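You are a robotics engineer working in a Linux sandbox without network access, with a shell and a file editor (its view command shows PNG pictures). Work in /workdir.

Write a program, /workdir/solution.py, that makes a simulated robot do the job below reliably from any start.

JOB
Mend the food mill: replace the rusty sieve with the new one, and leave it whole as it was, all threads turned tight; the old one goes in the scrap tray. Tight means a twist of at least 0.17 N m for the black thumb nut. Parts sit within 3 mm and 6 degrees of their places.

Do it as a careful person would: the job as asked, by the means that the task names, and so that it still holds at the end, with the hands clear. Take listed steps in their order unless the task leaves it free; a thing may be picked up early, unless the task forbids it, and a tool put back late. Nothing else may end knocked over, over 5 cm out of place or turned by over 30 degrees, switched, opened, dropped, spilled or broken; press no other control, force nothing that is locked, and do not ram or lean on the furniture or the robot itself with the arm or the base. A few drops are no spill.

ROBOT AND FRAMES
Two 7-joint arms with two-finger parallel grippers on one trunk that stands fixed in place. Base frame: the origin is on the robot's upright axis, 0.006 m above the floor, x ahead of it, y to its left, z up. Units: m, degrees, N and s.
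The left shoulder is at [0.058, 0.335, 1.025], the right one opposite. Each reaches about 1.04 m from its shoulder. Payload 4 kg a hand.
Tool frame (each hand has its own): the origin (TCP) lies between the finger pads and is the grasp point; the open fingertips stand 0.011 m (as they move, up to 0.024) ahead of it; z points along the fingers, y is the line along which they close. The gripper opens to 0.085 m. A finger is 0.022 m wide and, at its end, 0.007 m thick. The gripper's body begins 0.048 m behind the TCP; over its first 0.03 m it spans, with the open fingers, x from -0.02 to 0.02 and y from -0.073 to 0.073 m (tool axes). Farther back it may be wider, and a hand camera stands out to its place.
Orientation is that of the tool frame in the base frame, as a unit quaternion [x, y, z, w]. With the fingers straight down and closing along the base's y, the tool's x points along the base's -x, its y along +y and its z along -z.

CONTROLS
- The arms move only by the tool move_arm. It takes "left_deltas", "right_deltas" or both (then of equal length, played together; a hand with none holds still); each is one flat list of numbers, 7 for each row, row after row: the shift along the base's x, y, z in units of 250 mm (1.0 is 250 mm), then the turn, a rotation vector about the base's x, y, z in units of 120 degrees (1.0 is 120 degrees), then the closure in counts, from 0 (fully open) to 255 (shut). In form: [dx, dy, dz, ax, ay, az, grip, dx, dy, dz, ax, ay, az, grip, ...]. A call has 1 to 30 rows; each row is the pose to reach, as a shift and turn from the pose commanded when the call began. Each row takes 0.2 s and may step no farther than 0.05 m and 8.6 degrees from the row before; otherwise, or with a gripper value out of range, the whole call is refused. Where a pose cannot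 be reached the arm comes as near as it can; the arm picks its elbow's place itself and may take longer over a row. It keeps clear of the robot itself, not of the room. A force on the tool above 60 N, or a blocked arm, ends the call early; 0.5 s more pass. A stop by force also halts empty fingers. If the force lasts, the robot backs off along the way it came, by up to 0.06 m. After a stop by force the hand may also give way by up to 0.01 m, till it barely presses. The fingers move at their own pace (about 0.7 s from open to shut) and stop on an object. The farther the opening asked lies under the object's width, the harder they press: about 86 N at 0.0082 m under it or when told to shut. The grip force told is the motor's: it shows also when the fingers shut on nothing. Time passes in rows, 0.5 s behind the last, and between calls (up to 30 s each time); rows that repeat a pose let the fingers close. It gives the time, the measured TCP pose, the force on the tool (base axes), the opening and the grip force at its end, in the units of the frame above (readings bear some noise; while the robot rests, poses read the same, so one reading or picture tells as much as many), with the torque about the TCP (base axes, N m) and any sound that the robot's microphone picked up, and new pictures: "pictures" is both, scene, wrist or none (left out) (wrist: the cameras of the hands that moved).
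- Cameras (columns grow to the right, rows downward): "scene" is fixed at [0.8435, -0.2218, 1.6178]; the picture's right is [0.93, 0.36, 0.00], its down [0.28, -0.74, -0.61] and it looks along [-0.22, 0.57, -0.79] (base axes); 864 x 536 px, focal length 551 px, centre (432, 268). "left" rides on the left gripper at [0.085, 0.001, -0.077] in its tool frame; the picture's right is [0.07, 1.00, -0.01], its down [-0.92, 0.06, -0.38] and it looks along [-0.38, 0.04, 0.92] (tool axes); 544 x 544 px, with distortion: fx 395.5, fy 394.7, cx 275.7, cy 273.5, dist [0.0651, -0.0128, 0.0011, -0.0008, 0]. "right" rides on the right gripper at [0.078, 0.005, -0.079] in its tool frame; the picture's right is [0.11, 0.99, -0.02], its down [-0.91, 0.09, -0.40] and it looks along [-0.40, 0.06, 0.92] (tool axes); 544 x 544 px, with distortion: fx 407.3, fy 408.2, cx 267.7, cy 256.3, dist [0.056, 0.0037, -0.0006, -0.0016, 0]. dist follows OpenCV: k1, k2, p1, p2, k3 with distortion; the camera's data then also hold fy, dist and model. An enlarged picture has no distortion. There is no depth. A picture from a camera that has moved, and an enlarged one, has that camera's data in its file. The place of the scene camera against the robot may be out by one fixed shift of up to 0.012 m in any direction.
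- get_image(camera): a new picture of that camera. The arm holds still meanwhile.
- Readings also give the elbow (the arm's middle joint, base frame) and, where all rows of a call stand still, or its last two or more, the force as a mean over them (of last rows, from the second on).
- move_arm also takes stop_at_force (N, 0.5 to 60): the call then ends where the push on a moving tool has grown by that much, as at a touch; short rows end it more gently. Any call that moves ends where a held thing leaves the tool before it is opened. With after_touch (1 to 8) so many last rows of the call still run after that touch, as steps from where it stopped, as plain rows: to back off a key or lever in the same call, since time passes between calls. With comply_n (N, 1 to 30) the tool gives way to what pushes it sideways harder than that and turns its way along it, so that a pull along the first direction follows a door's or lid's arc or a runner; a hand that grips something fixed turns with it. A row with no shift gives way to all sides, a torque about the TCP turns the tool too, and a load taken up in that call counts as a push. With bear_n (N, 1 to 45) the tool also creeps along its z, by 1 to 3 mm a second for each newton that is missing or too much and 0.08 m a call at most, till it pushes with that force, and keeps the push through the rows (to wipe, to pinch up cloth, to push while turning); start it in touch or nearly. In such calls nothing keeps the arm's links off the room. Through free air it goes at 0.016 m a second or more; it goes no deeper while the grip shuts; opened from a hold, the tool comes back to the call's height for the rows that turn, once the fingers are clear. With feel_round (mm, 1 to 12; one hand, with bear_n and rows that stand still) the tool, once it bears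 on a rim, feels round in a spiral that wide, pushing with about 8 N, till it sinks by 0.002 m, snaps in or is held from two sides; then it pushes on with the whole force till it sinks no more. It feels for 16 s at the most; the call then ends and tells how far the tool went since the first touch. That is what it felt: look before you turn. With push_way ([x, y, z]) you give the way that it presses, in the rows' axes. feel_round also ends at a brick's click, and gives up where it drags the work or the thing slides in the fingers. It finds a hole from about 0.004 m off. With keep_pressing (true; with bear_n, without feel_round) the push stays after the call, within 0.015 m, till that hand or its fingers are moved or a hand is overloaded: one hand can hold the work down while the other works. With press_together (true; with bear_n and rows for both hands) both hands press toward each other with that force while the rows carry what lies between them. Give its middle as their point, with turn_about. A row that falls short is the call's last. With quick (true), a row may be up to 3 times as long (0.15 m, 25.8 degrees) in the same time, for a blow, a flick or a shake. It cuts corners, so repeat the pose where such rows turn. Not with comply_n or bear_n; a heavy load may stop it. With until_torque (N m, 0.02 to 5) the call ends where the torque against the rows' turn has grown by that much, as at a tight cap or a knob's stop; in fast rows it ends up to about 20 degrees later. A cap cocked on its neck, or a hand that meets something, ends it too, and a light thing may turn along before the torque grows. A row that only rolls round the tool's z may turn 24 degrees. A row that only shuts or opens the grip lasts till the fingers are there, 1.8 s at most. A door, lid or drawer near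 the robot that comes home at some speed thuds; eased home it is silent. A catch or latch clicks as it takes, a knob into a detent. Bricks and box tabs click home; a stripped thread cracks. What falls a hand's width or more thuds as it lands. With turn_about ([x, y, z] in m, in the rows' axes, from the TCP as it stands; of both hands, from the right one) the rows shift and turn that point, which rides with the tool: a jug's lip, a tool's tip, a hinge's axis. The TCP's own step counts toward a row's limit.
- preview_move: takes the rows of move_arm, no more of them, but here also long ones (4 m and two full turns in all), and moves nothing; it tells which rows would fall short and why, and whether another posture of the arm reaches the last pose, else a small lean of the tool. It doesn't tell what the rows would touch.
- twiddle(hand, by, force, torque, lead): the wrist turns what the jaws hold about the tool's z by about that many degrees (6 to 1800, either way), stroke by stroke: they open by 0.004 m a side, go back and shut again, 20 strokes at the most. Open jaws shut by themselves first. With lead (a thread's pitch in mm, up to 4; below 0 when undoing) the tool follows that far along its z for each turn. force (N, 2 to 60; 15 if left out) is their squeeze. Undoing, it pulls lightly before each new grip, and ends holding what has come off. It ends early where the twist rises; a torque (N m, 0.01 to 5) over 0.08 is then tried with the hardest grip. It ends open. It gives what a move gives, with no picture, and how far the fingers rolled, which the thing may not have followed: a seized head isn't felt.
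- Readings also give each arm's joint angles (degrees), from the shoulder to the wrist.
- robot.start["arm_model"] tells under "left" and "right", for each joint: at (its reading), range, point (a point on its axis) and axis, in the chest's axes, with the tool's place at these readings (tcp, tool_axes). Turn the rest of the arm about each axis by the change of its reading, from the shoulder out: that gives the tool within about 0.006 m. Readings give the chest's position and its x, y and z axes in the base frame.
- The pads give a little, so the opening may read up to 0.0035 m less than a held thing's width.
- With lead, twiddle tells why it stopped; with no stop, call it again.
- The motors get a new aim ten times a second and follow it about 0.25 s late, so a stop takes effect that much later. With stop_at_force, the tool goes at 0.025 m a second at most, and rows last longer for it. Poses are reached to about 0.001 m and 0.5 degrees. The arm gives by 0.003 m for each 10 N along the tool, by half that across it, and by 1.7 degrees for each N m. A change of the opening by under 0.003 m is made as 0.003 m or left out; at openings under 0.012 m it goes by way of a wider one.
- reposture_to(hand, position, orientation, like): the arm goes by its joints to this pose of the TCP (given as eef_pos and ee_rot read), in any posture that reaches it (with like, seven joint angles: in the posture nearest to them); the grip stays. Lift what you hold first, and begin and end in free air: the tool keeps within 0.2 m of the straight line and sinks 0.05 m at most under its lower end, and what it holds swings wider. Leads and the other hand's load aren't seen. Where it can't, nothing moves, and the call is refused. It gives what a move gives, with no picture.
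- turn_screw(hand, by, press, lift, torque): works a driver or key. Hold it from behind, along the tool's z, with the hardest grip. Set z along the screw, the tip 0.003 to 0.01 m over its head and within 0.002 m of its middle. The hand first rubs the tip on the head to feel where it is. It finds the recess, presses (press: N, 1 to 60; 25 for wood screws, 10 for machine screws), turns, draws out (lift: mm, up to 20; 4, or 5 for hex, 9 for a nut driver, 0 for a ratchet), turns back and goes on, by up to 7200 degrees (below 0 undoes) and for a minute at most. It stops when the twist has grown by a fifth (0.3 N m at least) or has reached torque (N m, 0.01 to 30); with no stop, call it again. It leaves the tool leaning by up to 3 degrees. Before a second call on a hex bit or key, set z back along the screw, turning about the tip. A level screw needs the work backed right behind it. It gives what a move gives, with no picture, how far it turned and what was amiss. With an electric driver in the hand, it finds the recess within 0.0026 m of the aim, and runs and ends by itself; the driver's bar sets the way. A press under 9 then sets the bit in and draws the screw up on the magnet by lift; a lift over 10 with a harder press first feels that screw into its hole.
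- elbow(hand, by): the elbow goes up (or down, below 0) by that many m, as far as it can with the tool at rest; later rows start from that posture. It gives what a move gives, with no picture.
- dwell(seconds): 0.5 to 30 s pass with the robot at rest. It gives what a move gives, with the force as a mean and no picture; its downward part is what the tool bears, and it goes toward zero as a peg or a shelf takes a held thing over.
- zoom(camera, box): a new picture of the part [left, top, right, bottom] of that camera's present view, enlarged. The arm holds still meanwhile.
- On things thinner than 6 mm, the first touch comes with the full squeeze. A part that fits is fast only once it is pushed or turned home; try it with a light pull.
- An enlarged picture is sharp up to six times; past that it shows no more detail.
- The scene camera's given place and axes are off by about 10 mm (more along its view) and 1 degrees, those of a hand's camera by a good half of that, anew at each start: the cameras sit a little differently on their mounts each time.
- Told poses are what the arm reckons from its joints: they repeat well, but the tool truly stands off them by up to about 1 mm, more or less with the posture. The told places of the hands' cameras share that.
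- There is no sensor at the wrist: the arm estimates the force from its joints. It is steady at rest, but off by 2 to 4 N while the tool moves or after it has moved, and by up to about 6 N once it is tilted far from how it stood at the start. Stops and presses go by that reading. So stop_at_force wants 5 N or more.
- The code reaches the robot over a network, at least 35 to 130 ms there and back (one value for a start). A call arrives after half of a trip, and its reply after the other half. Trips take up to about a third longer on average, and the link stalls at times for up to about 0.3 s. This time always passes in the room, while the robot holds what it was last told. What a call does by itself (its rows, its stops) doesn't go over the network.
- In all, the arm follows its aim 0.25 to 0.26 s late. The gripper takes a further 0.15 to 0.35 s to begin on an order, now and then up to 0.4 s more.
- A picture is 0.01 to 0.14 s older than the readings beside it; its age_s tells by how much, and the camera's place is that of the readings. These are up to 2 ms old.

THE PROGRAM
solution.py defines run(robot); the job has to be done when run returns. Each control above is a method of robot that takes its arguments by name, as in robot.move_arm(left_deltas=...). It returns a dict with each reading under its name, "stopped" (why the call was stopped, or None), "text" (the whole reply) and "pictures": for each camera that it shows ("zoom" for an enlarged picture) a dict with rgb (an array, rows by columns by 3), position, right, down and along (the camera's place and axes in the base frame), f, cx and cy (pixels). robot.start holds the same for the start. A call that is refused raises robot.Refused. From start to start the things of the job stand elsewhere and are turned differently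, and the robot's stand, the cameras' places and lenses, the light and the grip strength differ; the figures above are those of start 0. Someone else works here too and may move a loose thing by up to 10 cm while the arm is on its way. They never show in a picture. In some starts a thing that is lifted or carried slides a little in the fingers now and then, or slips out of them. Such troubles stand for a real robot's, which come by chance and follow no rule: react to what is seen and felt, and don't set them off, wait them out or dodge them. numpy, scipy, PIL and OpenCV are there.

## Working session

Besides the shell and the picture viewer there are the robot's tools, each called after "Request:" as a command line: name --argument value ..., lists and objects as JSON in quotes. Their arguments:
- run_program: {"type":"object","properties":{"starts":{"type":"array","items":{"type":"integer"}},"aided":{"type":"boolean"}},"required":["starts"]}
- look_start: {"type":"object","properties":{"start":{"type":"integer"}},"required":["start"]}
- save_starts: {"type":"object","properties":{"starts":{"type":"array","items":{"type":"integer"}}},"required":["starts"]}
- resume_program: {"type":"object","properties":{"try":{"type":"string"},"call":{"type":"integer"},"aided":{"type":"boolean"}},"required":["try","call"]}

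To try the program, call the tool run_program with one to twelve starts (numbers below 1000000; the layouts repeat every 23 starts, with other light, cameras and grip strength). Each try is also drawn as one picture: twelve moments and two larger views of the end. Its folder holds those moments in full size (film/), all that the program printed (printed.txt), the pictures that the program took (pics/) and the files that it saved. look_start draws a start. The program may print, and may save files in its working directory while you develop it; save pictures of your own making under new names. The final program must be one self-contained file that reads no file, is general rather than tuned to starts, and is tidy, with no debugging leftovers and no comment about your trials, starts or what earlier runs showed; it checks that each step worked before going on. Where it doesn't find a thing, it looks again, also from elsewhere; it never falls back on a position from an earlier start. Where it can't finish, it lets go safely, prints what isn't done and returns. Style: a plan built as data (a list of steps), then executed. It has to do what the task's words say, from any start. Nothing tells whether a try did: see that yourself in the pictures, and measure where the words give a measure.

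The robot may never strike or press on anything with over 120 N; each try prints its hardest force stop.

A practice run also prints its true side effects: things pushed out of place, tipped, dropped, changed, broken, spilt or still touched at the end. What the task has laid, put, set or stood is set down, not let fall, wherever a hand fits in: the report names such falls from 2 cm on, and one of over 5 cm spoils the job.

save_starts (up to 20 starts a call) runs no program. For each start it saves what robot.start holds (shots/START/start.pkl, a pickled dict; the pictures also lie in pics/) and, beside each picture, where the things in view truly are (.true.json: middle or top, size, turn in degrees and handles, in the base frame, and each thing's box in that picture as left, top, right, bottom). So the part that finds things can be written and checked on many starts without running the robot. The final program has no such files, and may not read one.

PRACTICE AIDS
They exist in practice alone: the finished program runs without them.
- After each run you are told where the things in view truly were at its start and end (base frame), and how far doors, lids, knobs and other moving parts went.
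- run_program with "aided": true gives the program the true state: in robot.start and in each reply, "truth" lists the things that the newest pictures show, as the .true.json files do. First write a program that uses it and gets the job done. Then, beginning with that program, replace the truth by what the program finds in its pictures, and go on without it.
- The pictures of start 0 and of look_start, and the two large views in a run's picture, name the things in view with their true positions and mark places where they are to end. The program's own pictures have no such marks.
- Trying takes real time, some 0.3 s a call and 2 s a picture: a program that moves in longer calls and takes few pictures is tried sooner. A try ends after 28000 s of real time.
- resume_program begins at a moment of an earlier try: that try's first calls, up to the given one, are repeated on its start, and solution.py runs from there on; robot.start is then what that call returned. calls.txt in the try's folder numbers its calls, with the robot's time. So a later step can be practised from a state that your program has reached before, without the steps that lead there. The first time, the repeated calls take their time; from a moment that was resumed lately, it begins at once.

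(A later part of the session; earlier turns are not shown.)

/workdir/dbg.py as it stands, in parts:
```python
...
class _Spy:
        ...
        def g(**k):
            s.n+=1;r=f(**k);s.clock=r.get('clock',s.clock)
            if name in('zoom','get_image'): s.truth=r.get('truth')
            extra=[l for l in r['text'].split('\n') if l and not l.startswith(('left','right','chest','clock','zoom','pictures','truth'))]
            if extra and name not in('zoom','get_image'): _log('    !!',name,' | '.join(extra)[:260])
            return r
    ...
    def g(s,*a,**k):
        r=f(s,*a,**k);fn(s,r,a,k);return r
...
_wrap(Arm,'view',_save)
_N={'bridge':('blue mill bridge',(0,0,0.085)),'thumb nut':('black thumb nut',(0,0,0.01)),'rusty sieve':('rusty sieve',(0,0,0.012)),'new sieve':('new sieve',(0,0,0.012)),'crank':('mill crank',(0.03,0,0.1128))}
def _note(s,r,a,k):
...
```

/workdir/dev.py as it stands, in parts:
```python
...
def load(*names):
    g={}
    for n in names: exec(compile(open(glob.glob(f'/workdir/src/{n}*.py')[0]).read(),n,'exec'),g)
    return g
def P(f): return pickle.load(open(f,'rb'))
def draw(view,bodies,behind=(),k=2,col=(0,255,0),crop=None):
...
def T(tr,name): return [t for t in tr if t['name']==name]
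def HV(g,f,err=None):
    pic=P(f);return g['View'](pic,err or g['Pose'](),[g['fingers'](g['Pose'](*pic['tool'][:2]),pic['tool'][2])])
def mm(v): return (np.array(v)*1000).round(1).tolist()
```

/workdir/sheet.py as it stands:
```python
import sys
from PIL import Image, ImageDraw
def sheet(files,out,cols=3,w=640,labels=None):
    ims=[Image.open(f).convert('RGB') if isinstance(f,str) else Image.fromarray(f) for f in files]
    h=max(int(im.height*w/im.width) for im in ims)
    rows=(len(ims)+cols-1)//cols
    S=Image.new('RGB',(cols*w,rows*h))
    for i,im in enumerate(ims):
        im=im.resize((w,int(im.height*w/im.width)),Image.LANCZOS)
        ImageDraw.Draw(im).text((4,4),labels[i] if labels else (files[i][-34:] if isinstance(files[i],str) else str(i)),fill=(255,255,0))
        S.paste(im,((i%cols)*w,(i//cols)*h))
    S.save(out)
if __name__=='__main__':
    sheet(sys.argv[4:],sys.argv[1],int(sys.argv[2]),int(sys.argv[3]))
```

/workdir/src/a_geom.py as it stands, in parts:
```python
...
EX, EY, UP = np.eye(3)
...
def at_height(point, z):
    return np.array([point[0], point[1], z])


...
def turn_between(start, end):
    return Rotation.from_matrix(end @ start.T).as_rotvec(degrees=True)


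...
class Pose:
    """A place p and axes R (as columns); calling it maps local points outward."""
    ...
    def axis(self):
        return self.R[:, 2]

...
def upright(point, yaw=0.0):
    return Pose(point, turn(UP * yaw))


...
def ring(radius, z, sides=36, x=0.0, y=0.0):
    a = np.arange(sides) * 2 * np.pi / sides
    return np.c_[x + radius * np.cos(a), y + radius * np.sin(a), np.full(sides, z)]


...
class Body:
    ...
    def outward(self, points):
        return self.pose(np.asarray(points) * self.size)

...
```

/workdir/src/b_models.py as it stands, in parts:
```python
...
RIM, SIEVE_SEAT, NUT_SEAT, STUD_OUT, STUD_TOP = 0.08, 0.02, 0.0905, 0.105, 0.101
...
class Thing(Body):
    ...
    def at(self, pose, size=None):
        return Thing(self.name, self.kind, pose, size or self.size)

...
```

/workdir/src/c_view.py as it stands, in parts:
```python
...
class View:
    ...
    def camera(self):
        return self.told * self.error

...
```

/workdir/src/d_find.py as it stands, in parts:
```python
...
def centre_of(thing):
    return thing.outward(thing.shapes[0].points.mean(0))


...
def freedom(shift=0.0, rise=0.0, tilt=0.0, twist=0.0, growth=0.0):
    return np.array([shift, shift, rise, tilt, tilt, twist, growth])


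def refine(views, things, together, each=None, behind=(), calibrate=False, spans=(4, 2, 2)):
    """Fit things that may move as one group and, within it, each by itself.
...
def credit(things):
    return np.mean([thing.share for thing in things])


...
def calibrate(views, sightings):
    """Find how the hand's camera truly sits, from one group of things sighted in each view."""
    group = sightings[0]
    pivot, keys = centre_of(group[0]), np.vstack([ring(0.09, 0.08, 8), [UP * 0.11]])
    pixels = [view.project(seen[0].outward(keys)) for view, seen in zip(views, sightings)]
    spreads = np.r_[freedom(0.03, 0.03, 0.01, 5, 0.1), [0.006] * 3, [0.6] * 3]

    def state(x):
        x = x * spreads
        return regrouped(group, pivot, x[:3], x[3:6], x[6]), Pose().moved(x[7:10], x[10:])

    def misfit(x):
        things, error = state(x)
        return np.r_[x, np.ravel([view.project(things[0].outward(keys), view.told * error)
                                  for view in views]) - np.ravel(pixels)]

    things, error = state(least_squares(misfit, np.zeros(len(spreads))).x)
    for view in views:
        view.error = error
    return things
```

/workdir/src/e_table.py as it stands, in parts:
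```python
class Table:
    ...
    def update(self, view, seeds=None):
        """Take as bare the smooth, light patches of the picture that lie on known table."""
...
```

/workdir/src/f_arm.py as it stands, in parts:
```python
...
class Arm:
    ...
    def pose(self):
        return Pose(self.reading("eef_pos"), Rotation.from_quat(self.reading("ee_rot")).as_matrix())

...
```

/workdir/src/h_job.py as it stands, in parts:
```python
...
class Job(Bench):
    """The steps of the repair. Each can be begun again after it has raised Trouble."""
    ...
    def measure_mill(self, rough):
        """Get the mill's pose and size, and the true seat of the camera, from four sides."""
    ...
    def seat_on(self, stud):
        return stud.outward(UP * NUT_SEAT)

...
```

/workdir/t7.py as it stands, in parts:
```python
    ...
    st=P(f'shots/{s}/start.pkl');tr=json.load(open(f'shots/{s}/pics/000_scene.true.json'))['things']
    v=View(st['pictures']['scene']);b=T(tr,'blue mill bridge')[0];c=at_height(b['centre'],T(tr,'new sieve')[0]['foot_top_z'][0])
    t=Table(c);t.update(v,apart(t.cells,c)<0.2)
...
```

```bash
cd /workdir; wc -l src/*; cut -c1-175 runs/016_start22/log.txt | head -100
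```

```text
  221 src/a_geom.py
   93 src/b_models.py
  172 src/c_view.py
  134 src/d_find.py
   36 src/e_table.py
  136 src/f_arm.py
  248 src/g_bench.py
  295 src/h_job.py
 1335 total
0 0 STEP 0 find the mill real 0
2 4     move 7 p(373.1 -200.4 1079.0) e(0.0 -0.4 -0.6) r0.1 F[0, -3, -2] Tz-0.07 w85.1 g0 j[28, 4, 6, 96, 0, 80, 158]
3 12     repo (0.4 -0.0 0.1) p(543.8 589.5 1081.3) e(0.0 0.0 0.0) r0.0 F[-1, 1, 1] Tz0.01 w85.1 g0 j[-28, 17, 1, 84, -1, 57, 2]
4 12   view
5 19     repo (-0.2 0.2 -0.0) p(519.1 646.9 963.9) e(0.0 0.0 0.0) r0.0 F[-1, 1, 2] Tz0.11 w85.1 g0 j[-31, 36, 4, 71, 2, 71, -59]
6 19   view
7 25     repo (-0.1 -0.2 0.6) p(485.7 530.8 962.6) e(0.0 0.0 0.0) r0.0 F[0, -2, 1] Tz0.08 w85.1 g0 j[-32, 10, -7, 130, 6, 0, -4]
8 25   view
9 31     repo (-0.0 -0.1 -0.9) p(547.0 624.6 963.0) e(0.0 0.0 0.0) r0.0 F[2, -1, 0] Tz-0.04 w85.1 g0 j[-35, 38, -3, 68, -2, 72, 61]
10 31   view
10 31   seen bowl (551.0 591.5 710.9) yaw -55.3 tilt 0.3 size 1.004 share 0.94
10 31   seen bridge (550.8 591.8 710.9) yaw -55.3 tilt 0.3 size 1.004 share 0.82 err(0.1 0.5 -0.8) true yaw -56.0 tilt 0
10 31   seen crank (551.5 591.2 711.1) yaw -55.3 tilt 0.2 size 1.004 share 0.80 err(0.6 0.1 -0.7) true yaw -56.0 tilt 0
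10 31   seen thumb nut (464.3 531.5 801.5) yaw -37.9 tilt 0.3 size 1.004 share 0.62 err(-0.6 -0.5 -0.5) true yaw -56.0 tilt 0
10 31   seen thumb nut (637.8 651.4 802.9) yaw -42.7 tilt 0.3 size 1.004 share 0.66 err(-0.2 2.4 -1.1) true yaw 46.0 tilt 0
10 31   cam (-1.9 0.5 5.2) [ 0.06  0.77 -0.99]
10 31 STEP 1 find the new sieve and the scrap tray real 38
11 37     move 14 p(206.8 804.7 1056.1) e(-0.4 0.3 0.8) r0.3 F[2, -1, 0] Tz0.20 w85.1 g0 j[-54, 11, 24, 97, -8, 51, 10]
12 37   view
12 37   NOT SIGHTED new sieve
12 37   seen scrap tray (-78.7 918.4 706.7) yaw -38.2 tilt 0.0 size 1.191 share 0.67
13 44     move 9 p(515.9 889.5 1056.3) e(0.1 -0.1 1.0) r0.4 F[-1, -1, 1] Tz0.02 w85.1 g0 j[-46, 44, 15, 44, -13, 71, 7]
14 44   view
14 44   NOT SIGHTED new sieve
15 48     move 10 p(633.6 551.3 1056.8) e(-0.3 0.0 1.5) r0.2 F[0, 0, 0] Tz-0.04 w85.1 g0 j[-17, 27, 7, 74, -5, 58, 5]
16 48   view
16 48   seen new sieve (609.2 391.8 710.9) yaw 0.0 tilt 0.0 size 1.004 share 0.82 err(1.2 -1.2 -2.0) true yaw -70.0 tilt 0
17 52     move 8 p(842.2 347.0 1049.9) e(0.7 0.3 -0.5) r0.3 F[1, -1, 0] Tz0.21 w85.1 g0 j[-1, 50, 3, 34, -3, 67, 2]
18 52   view
19 56     move 14 p(329.1 537.2 1055.6) e(0.4 -0.4 0.3) r0.2 F[1, 0, 0] Tz0.07 w85.1 g0 j[-15, -12, 19, 119, 6, 50, -3]
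20 56   view
21 60     move 13 p(286.9 1034.1 1054.6) e(-0.3 -0.3 -0.7) r0.5 F[0, -1, 1] Tz0.10 w85.1 g0 j[-61, 50, 39, 37, -33, 78, 13]
22 60   view
23 66     move 20 p(594.9 271.6 1056.9) e(0.2 1.0 1.6) r0.1 F[2, -1, 0] Tz0.10 w85.1 g0 j[16, 16, 14, 90, -7, 53, 8]
24 66   view
24 66 STEP 2 take off the near thumb nut real 78
25 68     grip 1 p(595.0 271.0 1056.3) e(0.3 0.4 1.0) r0.1 F[1, 0, 0] Tz0.03 w37.1 g0 j[16, 16, 14, 90, -7, 53, 8]
26 71     move 10 p(464.5 531.1 859.2) e(0.2 -0.4 0.5) r0.4 F[1, 0, 2] Tz0.17 w37.1 g0 j[-36, 33, -14, 101, 10, 48, 92]
27 71   view
27 71   seen bowl (550.6 593.4 710.9) yaw -55.3 tilt 0.3 size 1.004 share 0.95
27 71   seen bridge (550.5 593.6 710.9) yaw -55.3 tilt 0.3 size 1.004 share 0.94 err(-0.2 2.4 -0.8) true yaw -56.0 tilt 0
27 71   nut height -0.20 (464.0 533.0 801.7) off stud (-0.3 -0.1 -0.2) [([0.465, 0.532, 0.812], -56.0), ([0.638, 0.649, 0.814], 46.0)]
28 73     move 2 p(464.0 533.4 853.8) e(-0.1 0.5 0.9) r0.2 F[1, 0, 2] Tz0.06 w37.1 g0 j[-36, 33, -14, 101, 10, 47, 91]
29 76     feel 9 p(463.9 532.5 829.9) e(-0.2 -0.4 1.0) r0.2 F[2, -1, 2] Tz0.09 w37.1 g0 j[-36, 36, -13, 102, 11, 43, 91]
30 77     grip 1 p(463.9 532.5 830.1) e(-0.2 -0.4 1.2) r0.2 F[0, 0, 3] Tz0.15 w25.5 g77 j[-36, 36, -13, 102, 11, 43, 90]
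31 79     screw 4 p(463.8 532.5 830.2) e(-0.3 -0.5 1.2) r0.3 F[1, 1, 2] Tz0.06 w25.5 g77 j[-30, 35, -5, 103, 4, 43, 67]
32 79   view
32 79   seen bowl (550.4 593.4 710.9) yaw -55.5 tilt 0.3 size 1.004 share 0.93
32 79   seen bridge (550.1 593.8 710.9) yaw -55.5 tilt 0.3 size 1.004 share 0.94 err(-0.6 2.6 -0.8) true yaw -56.0 tilt 0
33 83     screw 9 p(461.3 532.9 831.3) e(-1.7 -0.6 1.7) r0.7 F[-2, -2, 3] Tz0.07 w25.5 g77 j[14, 54, 73, 104, -57, 68, -75]
34 85     grip 1 p(461.3 533.0 831.4) e(-1.7 -0.5 1.8) r0.9 F[2, 0, 1] Tz0.08 w36.4 g0 j[14, 54, 73, 104, -57, 68, -76]
35 89     screw 11 p(463.6 533.3 830.9) e(0.1 0.6 1.3) r0.5 F[2, -1, 0] Tz0.04 w36.4 g0 j[-64, 53, -63, 102, 54, 61, 80]
36 90     grip 1 p(461.5 533.1 831.0) e(-2.0 0.4 1.4) r0.1 F[-4, 1, 3] Tz0.02 w25.9 g46 j[-63, 52, -63, 102, 54, 62, 80]
37 94     screw 11 p(461.5 532.5 832.0) e(-1.5 -1.0 1.5) r0.2 F[-4, -4, 4] Tz0.01 w25.9 g46 j[12, 49, 65, 104, -51, 62, -80]
38 96     grip 1 p(461.5 532.4 832.0) e(-1.5 -1.1 1.5) r0.1 F[0, -1, 0] Tz0.03 w36.4 g0 j[12, 49, 65, 105, -51, 62, -80]
39 100     screw 11 p(463.6 533.5 832.4) e(0.1 0.8 1.9) r0.2 F[0, 0, 2] Tz0.20 w36.4 g0 j[-65, 57, -69, 101, 58, 67, 76]
40 101     grip 1 p(461.9 533.5 831.2) e(-1.6 0.8 0.7) r0.3 F[-2, 0, 4] Tz0.23 w25.5 g46 j[-65, 57, -69, 101, 58, 67, 76]
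41 105     screw 11 p(462.3 533.6 833.8) e(-0.7 0.1 2.4) r0.3 F[-2, -3, 0] Tz0.01 w25.5 g46 j[14, 52, 70, 104, -54, 65, -78]
42 107     grip 1 p(462.3 533.4 833.6) e(-0.7 -0.1 2.2) r0.3 F[2, -1, -2] Tz0.07 w36.7 g0 j[14, 52, 70, 104, -54, 65, -78]
43 111     screw 11 p(463.6 533.3 833.1) e(0.1 0.6 1.7) r0.4 F[0, 1, 0] Tz0.02 w36.7 g0 j[-64, 54, -66, 101, 55, 63, 79]
44 112     grip 1 p(461.6 533.6 832.8) e(-1.9 0.9 1.4) r0.2 F[-2, 0, 1] Tz-0.02 w25.5 g45 j[-64, 54, -65, 101, 55, 63, 79]
45 116     screw 11 p(461.8 532.6 833.9) e(-1.2 -0.9 1.6) r0.1 F[-3, -2, 4] Tz-0.02 w25.5 g45 j[12, 50, 66, 104, -52, 63, -79]
46 118     grip 1 p(461.8 532.7 833.9) e(-1.2 -0.8 1.6) r0.1 F[1, 0, 1] Tz-0.01 w36.4 g0 j[12, 50, 66, 104, -52, 63, -79]
47 122     screw 11 p(464.1 533.8 833.3) e(0.6 1.1 1.0) r0.2 F[0, -1, -1] Tz-0.03 w36.4 g0 j[-64, 54, -66, 101, 55, 63, 79]
48 124     grip 1 p(461.9 533.6 833.0) e(-1.6 0.9 0.7) r0.3 F[-2, 0, 0] Tz-0.06 w25.5 g45 j[-64, 54, -65, 101, 55, 64, 79]
49 128     screw 11 p(462.5 532.3 835.2) e(-0.5 -1.2 2.0) r0.4 F[-4, -4, 2] Tz0.06 w25.5 g46 j[14, 53, 72, 104, -56, 67, -76]
50 129     grip 1 p(462.5 532.1 835.0) e(-0.5 -1.4 1.8) r0.3 F[0, -1, 0] Tz0.06 w36.4 g0 j[15, 53, 72, 105, -56, 67, -76]
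51 133     screw 11 p(463.5 533.3 834.3) e(-0.0 0.6 1.1) r0.3 F[0, 1, 1] Tz0.03 w36.4 g0 j[-64, 53, -64, 101, 54, 63, 80]
52 135     grip 1 p(462.3 533.5 834.3) e(-1.2 0.8 1.1) r0.2 F[-2, 2, 0] Tz-0.08 w25.5 g46 j[-64, 53, -64, 101, 54, 63, 80]
53 139     screw 11 p(462.9 532.2 836.3) e(-0.1 -1.3 2.3) r0.4 F[-4, -4, 3] Tz-0.02 w25.5 g45 j[14, 51, 69, 104, -54, 65, -78]
54 140     grip 1 p(462.9 532.1 836.1) e(-0.1 -1.4 2.1) r0.4 F[0, 0, 0] Tz-0.01 w36.7 g0 j[14, 51, 69, 104, -54, 65, -78]
55 144     screw 11 p(463.5 532.8 835.1) e(-0.0 0.1 1.1) r0.3 F[2, 0, -1] Tz0.11 w36.4 g0 j[-64, 54, -66, 101, 55, 64, 79]
56 146     grip 1 p(462.4 533.2 835.5) e(-1.1 0.5 1.5) r0.4 F[-1, 0, 1] Tz0.13 w25.9 g46 j[-64, 54, -66, 101, 55, 64, 79]
57 150     screw 11 p(462.8 531.9 837.1) e(-0.2 -1.6 2.2) r0.5 F[-2, -5, 4] Tz0.05 w25.9 g46 j[14, 52, 70, 104, -54, 66, -77]
58 151     grip 1 p(462.7 531.8 836.9) e(-0.3 -1.7 2.0) r0.4 F[0, -2, 1] Tz0.06 w36.4 g0 j[14, 52, 70, 104, -55, 66, -77]
59 155     screw 11 p(463.7 533.5 836.3) e(0.2 0.8 1.4) r0.2 F[0, 0, 0] Tz0.05 w36.4 g0 j[-65, 55, -68, 101, 56, 65, 78]
60 157     grip 1 p(462.1 533.1 836.3) e(-1.4 0.4 1.4) r0.3 F[0, 0, 1] Tz0.07 w25.5 g46 j[-65, 55, -68, 101, 56, 66, 78]
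61 161     screw 11 p(462.9 532.4 837.3) e(-0.1 -1.1 1.5) r0.2 F[-2, -4, 2] Tz0.16 w25.5 g46 j[14, 53, 72, 104, -55, 67, -76]
61 161   held thumb nut (-0.1 1.2 25.2) [ 0.004 -0.003 -1.   ]
62 162     move 4 p(463.1 533.4 859.2) e(0.1 -0.1 1.4) r0.3 F[0, 1, -2] Tz-0.03 w25.5 g46 j[15, 51, 73, 103, -53, 69, -78]
63 162   view
63 162   seen thumb nut (462.5 533.4 830.4) yaw 152.1 tilt 0.1 size 1.004 share 0.61 err(-0.5 -0.6 1.5) true yaw 133.0 tilt 0
63 162   held thumb nut (0.5 -0.3 25.3) [ 0.001 -0.001 -1.   ]
63 162   seen bowl (549.7 590.1 710.9) yaw -56.3 tilt 0.3 size 1.004 share 0.80
63 162   seen bridge (549.4 590.5 710.9) yaw -56.3 tilt 0.3 size 1.004 share 0.85 err(-0.3 0.2 -0.8) true yaw -57.0 tilt 0
63 162   stud None
64 165     move 4 p(462.4 532.9 840.6) e(-0.6 -0.6 4.8) r0.3 F[-1, -1, 11] Tz0.13 w25.5 g46 j[14, 52, 72, 104, -55, 67, -77]
65 167     grip 1 p(462.3 532.0 838.9) e(-0.7 -1.5 3.1) r0.3 F[2, 0, 1] Tz0.09 w36.7 g0 j[14, 52, 71, 104, -55, 67, -77]
66 169     move 4 p(462.7 533.3 867.0) e(-0.3 -0.2 1.2) r0.3 F[1, -1, -1] Tz0.04 w36.7 g0 j[15, 50, 73, 102, -52, 70, -79]
66 169 TROUBLE the thumb nut has not come off
66 169 Traceback (most recent call last):
  File "solution.py", line 1414, in run
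    try: _run(_S)
         ~~~~^^^^
  File "solution.py", line 1335, in run
    step(job, *details)
    ~~~~^^^^^^^^^^^^^^^
  File "solution.py", line 1410, in g
    _log('STEP',i,title,'real %.0f'%(time.time()-t0));return f(j,*a)
                                                             ~^^^^^^
```

```bash
cd /workdir && cat >> dev.py <<'E'
def ALL(): return load(*[f.split('/')[-1][:2] for f in sorted(glob.glob('/workdir/src/*.py'))])
def RV(g,run,n,err=None):
    d=P(glob.glob(f'/workdir/runs/{run}/v{n:03d}.pkl')[0]);Pose=g['Pose'];R=d['told'][1]
    pic=dict(rgb=cv2.imdecode(d['png'],1),f=d['f'],cx=d['centre'][0]+.5,cy=d['centre'][1]+.5,position=d['told'][0],right=R[:,0],down=R[:,1],along=R[:,2])
    v=g['View'](pic,err or Pose(*d['error']),[g['fingers'](Pose(*d['tool'][:2]),d['tool'][2])]);v.tool=Pose(*d['tool'][:2]);v.opening=d['tool'][2];v.truth=d['truth'];v.bare=d['bare']
    K={'bowl':'BOWL','crank':'CRANK','bridge':'BRIDGE','stud':'STUD','thumb nut':'NUT','rusty sieve':'RUSTY_SIEVE','new sieve':'SIEVE','scrap tray':'TRAY'}
    v.things=[g['Thing'](n,g[K[n]],p and Pose(*p),s) for n,p,s,_,_ in d['things']];v.load=[t for t,x in zip(v.things,d['things']) if x[3]]
    return v
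def views_of(run): return [int(f[-7:-4]) for f in sorted(glob.glob(f'/workdir/runs/{run}/v???.pkl'))]
E
cat > rv.py <<'E'
from dev import *
G=ALL();ims=[];lab=[]
cols,w=int(sys.argv[1]),int(sys.argv[2]);raw=False
for a in sys.argv[3:]:
    if a=='raw': raw=True;continue
    if 'start' in a: run=a;continue
    for n in (views_of(run) if a=='all' else [int(a)]):
        v=RV(G,run,n);ims.append(draw(v,[] if raw else [t for t in v.things if t.pose]));lab.append(f'{run} {n}')
sheet(ims,'v/a.jpg',cols,w,lab)
E
python3 rv.py 3 660 016_start22 12 63 016_start16 $(grep -B5 ' stud ' runs/016_start16/log.txt | grep view | cut -d' ' -f1 | tr '\n' ' ') | head; grep -E 'stud |cam|seen|TROUB' runs/016_start16/log.txt | cut -c1-150 | grep -v bowl;  grep -E ' stud|cam' runs/016_start0/log.txt | cut -c1-150
```

```text
9 28   seen bridge (657.6 550.5 729.5) yaw -67.0 tilt 0.5 size 0.976 share 0.87 err(-0.4 -0.8 0.4) true yaw -67.0 tilt 0
9 28   seen crank (657.8 550.8 729.6) yaw -67.0 tilt 0.2 size 0.976 share 0.83 err(-0.5 -1.2 0.6) true yaw -67.0 tilt 0
9 28   seen thumb nut (563.5 511.1 817.5) yaw -84.7 tilt 0.5 size 0.976 share 0.64 err(-0.4 0.2 0.2) true yaw -67.0 tilt 0
9 28   seen thumb nut (752.2 591.2 819.2) yaw -55.9 tilt 0.5 size 0.976 share 0.65 err(0.2 -0.7 -0.1) true yaw -74.0 tilt 0
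9 28   cam (0.3 -2.7 -0.1) [ 0.29 -0.41 -0.17]
11 34   seen scrap tray (452.9 1081.8 723.8) yaw 37.7 tilt 0.0 size 1.269 share 0.66
13 42   seen new sieve (763.0 370.6 729.7) yaw 0.0 tilt 0.0 size 0.976 share 0.80 err(-1.0 -0.4 0.4) true yaw 19.0 tilt 0
24 63   seen bridge (658.0 549.9 729.5) yaw -67.1 tilt 0.5 size 0.976 share 0.88 err(0.0 -1.4 0.4) true yaw -67.0 tilt 0
24 63   nut height -1.29 (563.9 510.9 817.1) off stud (0.1 0.0 -1.3) [([0.564, 0.511, 0.827], -67.0), ([0.752, 0.592, 0.829], -74.0)]
29 70   seen bridge (657.9 549.7 729.5) yaw -66.8 tilt 0.5 size 0.976 share 0.92 err(-0.0 -1.6 0.4) true yaw -67.0 tilt 0
68 171   seen thumb nut (562.5 510.1 847.4) yaw -106.8 tilt 0.3 size 0.976 share 0.70 err(-0.5 -0.9 1.2) true yaw -88.0 tilt 0
68 171   seen bridge (658.1 548.1 729.5) yaw -68.1 tilt 0.5 size 0.976 share 0.79 err(-0.8 -1.2 0.4) true yaw -68.0 tilt 0
68 171   stud ('(-0.6 0.2 0.0)', 0.55)
70 177   seen thumb nut (427.6 700.6 747.9) yaw 153.0 tilt 0.2 size 0.976 share 0.74 err(0.6 0.6 0.7) true yaw 171.0 tilt 1
76 186   seen bridge (658.1 548.7 729.5) yaw -67.8 tilt 0.5 size 0.976 share 0.72 err(-0.9 -0.6 0.4) true yaw -68.0 tilt 0
76 186   nut height 0.21 (753.0 587.9 817.8) off stud (-0.2 -0.6 0.2) [([0.427, 0.7, 0.739], 171.0), ([0.754, 0.588, 0.829], -75.0)]
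81 193   seen bridge (658.1 547.7 729.5) yaw -67.0 tilt 0.5 size 0.976 share 0.70 err(-0.9 -1.6 0.4) true yaw -68.0 tilt 0
152 351   seen thumb nut (752.7 589.6 846.9) yaw 77.2 tilt 0.3 size 0.976 share 0.54 err(-0.4 -0.4 1.6) true yaw 61.0 tilt 0
152 351   seen bridge (659.0 546.0 729.5) yaw -65.1 tilt 0.5 size 0.976 share 0.66 err(-1.0 -1.3 0.4) true yaw -66.0 tilt 0
152 351   stud None
155 356 TROUBLE the thumb nut has not come off
10 31   cam (-1.4 1.0 8.4) [-0.35 -0.19  0.18]
25 67   nut height -1.07 (534.3 502.6 797.0) off stud (0.4 0.1 -1.1) [([0.535, 0.502, 0.807], -56.0), ([0.697, 0.612, 0.808], 162.0)]
69 175   stud ('(-0.5 0.2 0.0)', 0.52)
77 191   nut height -0.07 (697.2 608.3 797.6) off stud (-0.1 -0.0 -0.1) [([0.355, 0.687, 0.723], 174.0), ([0.698, 0.608, 0.808], 161.0)]
113 291   stud None
    self.unscrew(nut, stud)
```

View /workdir/v/a.jpg

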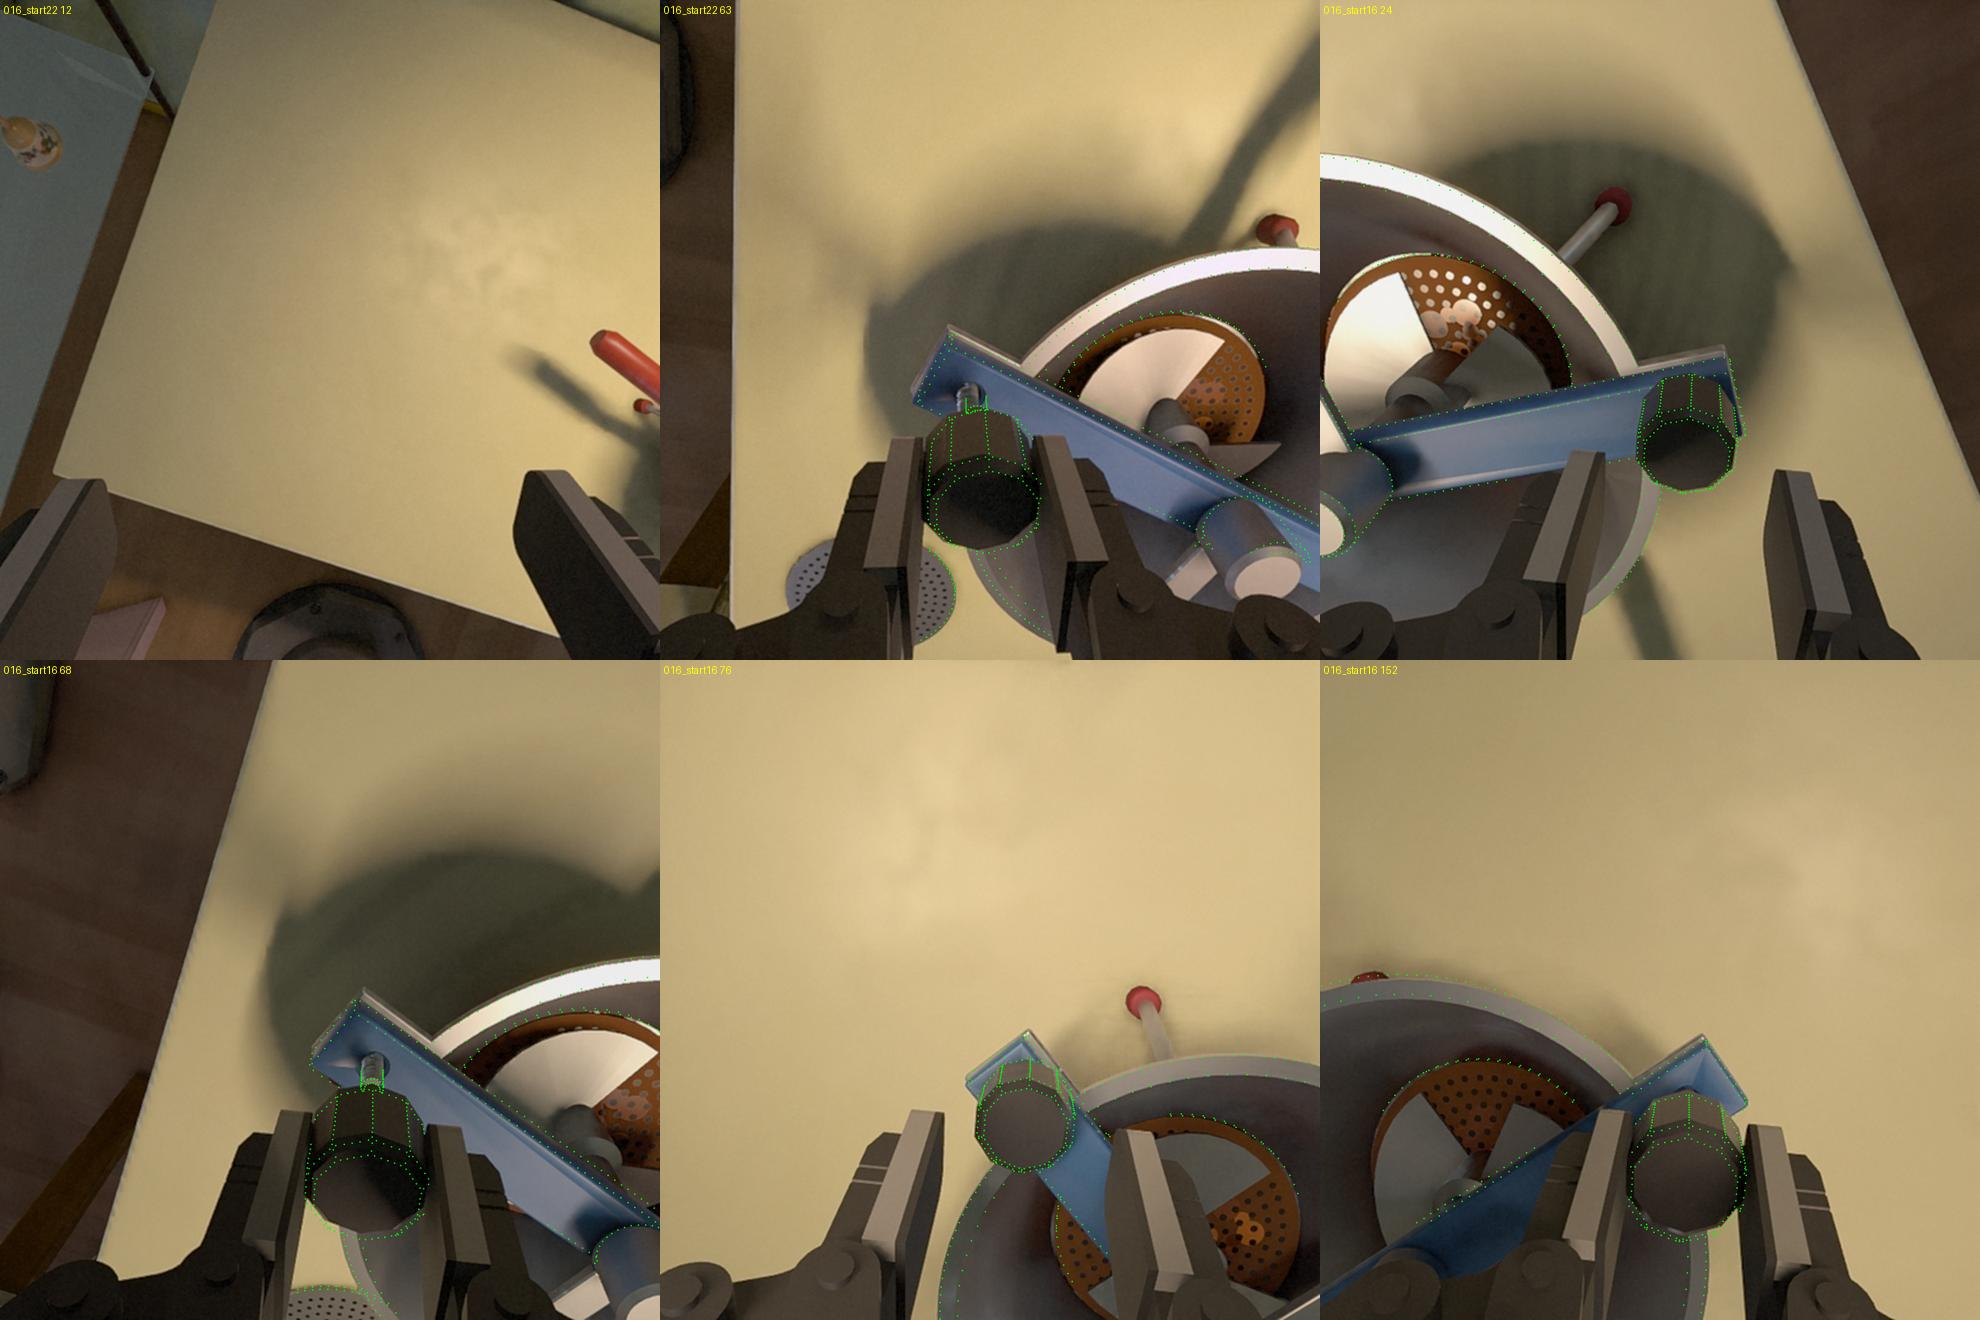

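```bash
cd /workdir && python3 - <<'E'
s=open('src/d_find.py').read()
s=s.replace('''    group = sightings[0]
    pivot, keys = centre_of(group[0]), np.vstack([ring(0.09, 0.08, 8), [UP * 0.11]])
''','''    first = sightings[0][0]
    group = [thing.at(upright(first.pose.p, first.pose.yaw)) for thing in sightings[0]]
    pivot, keys = centre_of(first), ring(0.09, RIM, 8)
''').replace('freedom(0.03, 0.03, 0.01, 5, 0.1)','freedom(0.03, 0.03, 0, 5, 0.1)')
open('src/d_find.py','w').write(s)
E
cat > t8.py <<'E'
from dev import *
G=ALL();globals().update(G)
class FakeArm:
    def __init__(s,views): s.v=iter(views);s.shoulder=np.array([.06,.33,1])
    def reposture(s,p): pass
    def viewpoint(s,*a): pass
    def view(s): return next(s.v)
for run in sys.argv[1:]:
    ns=views_of(run);views=[RV(G,run,n,Pose()) for n in ns[:4]]
    class R: start=P('shots/0/start.pkl')
    j=Job(R);j.arm=FakeArm(views);b=T(views[0].truth,'blue mill bridge')[0]
    j.measure_mill(upright(at_height(b['centre'],.72),b['yaw']));e=j.arm.camera_error
    print(run,mm(e.p),turn_between(np.eye(3),e.R).round(2),'table',mm(j.bowl.pose.p[2]-T(views[0].truth,'food mill bowl')[0]['foot_top_z'][0]),mm(j.bridge.outward(UP*.085)-b['centre']),round(j.bowl.size*.2385/b['size'][1],4),[round(float(t.share),2) for t in j.mill],[mm(n.pose.p-j.seat_on(s)) for n,s in zip(j.nuts,j.studs)])
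    for v in views:
        g=refine([v],[j.bowl,j.bridge,j.crank],freedom(.003,.003,0,2),behind=j.nuts);print('    ',mm(g[0].pose.p-j.bowl.pose.p),round(g[0].pose.yaw-j.bowl.pose.yaw,2))
    pickle.dump((e.p,e.R),open(f'runs/{run}/cal.pkl','wb'))
E
python3 t8.py 016_start22 016_start16 016_start0
```

```text
016_start22 [-2.0, 0.4, 5.1] [ 0.04  0.79 -0.93] table -1.9 [0.0, 0.4, -0.6] 1.0102 [0.94, 0.8, 0.82, 0.0, 0.0, 0.61, 0.66, 0.0] [[-0.2, 0.1, -0.3], [0.2, 0.1, 1.0]]
     [-0.1, 0.1, -0.7] 0.02
     [-0.0, 0.0, 0.0] 0.01
     [0.1, -0.1, -0.0] -0.09
     [0.0, 0.0, 0.2] 0.06
016_start16 [0.5, -2.6, 0.2] [ 0.33 -0.45 -0.3 ] table 0.3 [-0.4, -0.7, 0.1] 0.9986 [0.97, 0.83, 0.87, 0.0, 0.0, 0.66, 0.65, 0.0] [[0.0, 0.0, -0.4], [0.1, 0.0, 1.4]]
     [-0.1, -0.0, 0.0] 0.01
     [0.0, -0.1, -0.3] -0.02
     [0.1, 0.0, -0.2] 0.04
     [0.1, -0.0, 0.4] -0.02
016_start0 [-1.4, 1.2, 8.4] [-0.33 -0.2   0.21] table 0.1 [-0.9, 0.2, -0.3] 0.9995 [0.96, 0.81, 0.83, 0.0, 0.0, 0.62, 0.59, 0.0] [[0.3, 0.1, -0.2], [-0.1, -0.1, 0.0]]
     [0.0, -0.0, 0.2] -0.04
     [0.0, -0.1, -0.2] 0.03
     [0.0, 0.0, -0.0] 0.03
     [0.0, 0.0, 0.2] -0.03
```

```bash
cd /workdir && cat > t9.py <<'E'
from dev import *
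G=ALL();globals().update(G)
for s in (22,16):
    run=f'016_start{s}';e=Pose(*P(f'runs/{run}/cal.pkl'));ns=views_of(run)
    views=[RV(G,run,n,e) for n in ns[:4]]+[HV(G,f'runs/015_start{s}/{n}.pkl',e) for n in('v0','m0','m1','m2','m3')]+[RV(G,run,{22:27,16:24}[s],e)]
    th=views[-1].things;b=T(views[0].truth,'blue mill bridge')[0];k=b['size'][1]/.2385
    M=upright(at_height(b['centre'],T(views[0].truth,'food mill bowl')[0]['foot_top_z'][0]),th[0].pose.yaw)
    g0=[t.at(M,k) for t in th[:3]];print(s,k,views[0].f,views[0].centre)
    for v in views:
        g=refine([v],g0,freedom(.005,.005,0,2),behind=th[5:7],spans=(8,4,2,2));g2=refine([v],g,freedom(.005,.005,2,2),behind=th[5:7])
        print('    ',mm(g[0].pose.p-M.p),round(g[0].pose.yaw-M.yaw,2),'cam',mm(v.camera.p-M.p),round(credit(g),2),np.degrees(g2[0].pose.axis[:2]).round(2))
E
python3 t9.py
```

```text
22 0.9937106918238994 394.2 [267.2 282.8]
     [0.4, 0.5, 2.2] 0.02 cam [27.2, 22.4, 458.3] 0.85 [ 0.18 -0.34]
     [-0.3, 1.6, 1.5] -0.01 cam [-39.8, 122.7, 324.3] 0.85 [ 0.09 -0.26]
     [-0.3, -0.4, 1.8] -0.15 cam [-57.1, -50.9, 347.9] 0.87 [ 0.06 -0.08]
     [0.8, 0.3, 1.7] 0.08 cam [58.3, 7.4, 323.1] 0.82 [ 0.17 -0.48]
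     [-0.2, 0.8, 2.1] -0.03 cam [-6.1, 1.8, 368.4] 0.92 [ 0.11 -0.25]
     [0.5, 0.0, 1.2] 0.02 cam [49.1, -54.5, 267.7] 0.83 [ 0.15 -0.35]
     [0.1, 1.2, 1.5] 0.05 cam [61.0, 37.8, 268.3] 0.79 [ 0.1  -0.45]
     [-1.2, 1.1, 1.5] -0.04 cam [-27.3, 65.8, 267.5] 0.81 [ 0.21 -0.24]
     [-0.3, -0.1, 1.9] -0.12 cam [-21.6, -5.7, 288.3] 0.87 [ 0.01 -0.12]
     [-0.6, 0.5, 0.7] -0.16 cam [-61.9, -127.0, 214.3] 0.8 [ 0.   -0.29]
16 0.9769392033542977 457.6 [278.9 282.6]
     [-0.2, -0.8, -0.2] 0.2 cam [38.7, -14.6, 447.1] 0.87 [ 0.24 -0.54]
     [-0.1, -1.0, -0.4] 0.15 cam [-2.2, 121.6, 310.7] 0.88 [ 0.13 -0.13]
     [0.1, -0.7, -0.3] 0.12 cam [-52.6, -77.8, 337.3] 0.86 [ 0.3  -0.36]
     [-0.1, -0.8, 0.2] 0.18 cam [51.2, -24.0, 311.1] 0.86 [ 0.16 -0.41]
     [-0.2, -0.8, -0.2] 0.12 cam [-2.4, 2.7, 377.4] 0.94 [ 0.23 -0.41]
     [0.1, -0.7, -0.1] 0.14 cam [43.4, -65.3, 274.5] 0.83 [ 0.16 -0.34]
     [-0.1, -0.5, 0.2] 0.19 cam [71.3, 31.0, 274.8] 0.84 [ 0.13 -0.29]
     [0.0, -1.1, -0.2] 0.18 cam [-18.4, 76.1, 274.3] 0.85 [ 0.2  -0.08]
     [-0.1, -0.9, -0.1] 0.13 cam [-21.3, -2.8, 297.6] 0.86 [ 0.2  -0.39]
     [0.3, -0.5, -0.4] -0.02 cam [-83.3, -118.5, 220.2] 0.85 [ 0.28 -0.11]
```

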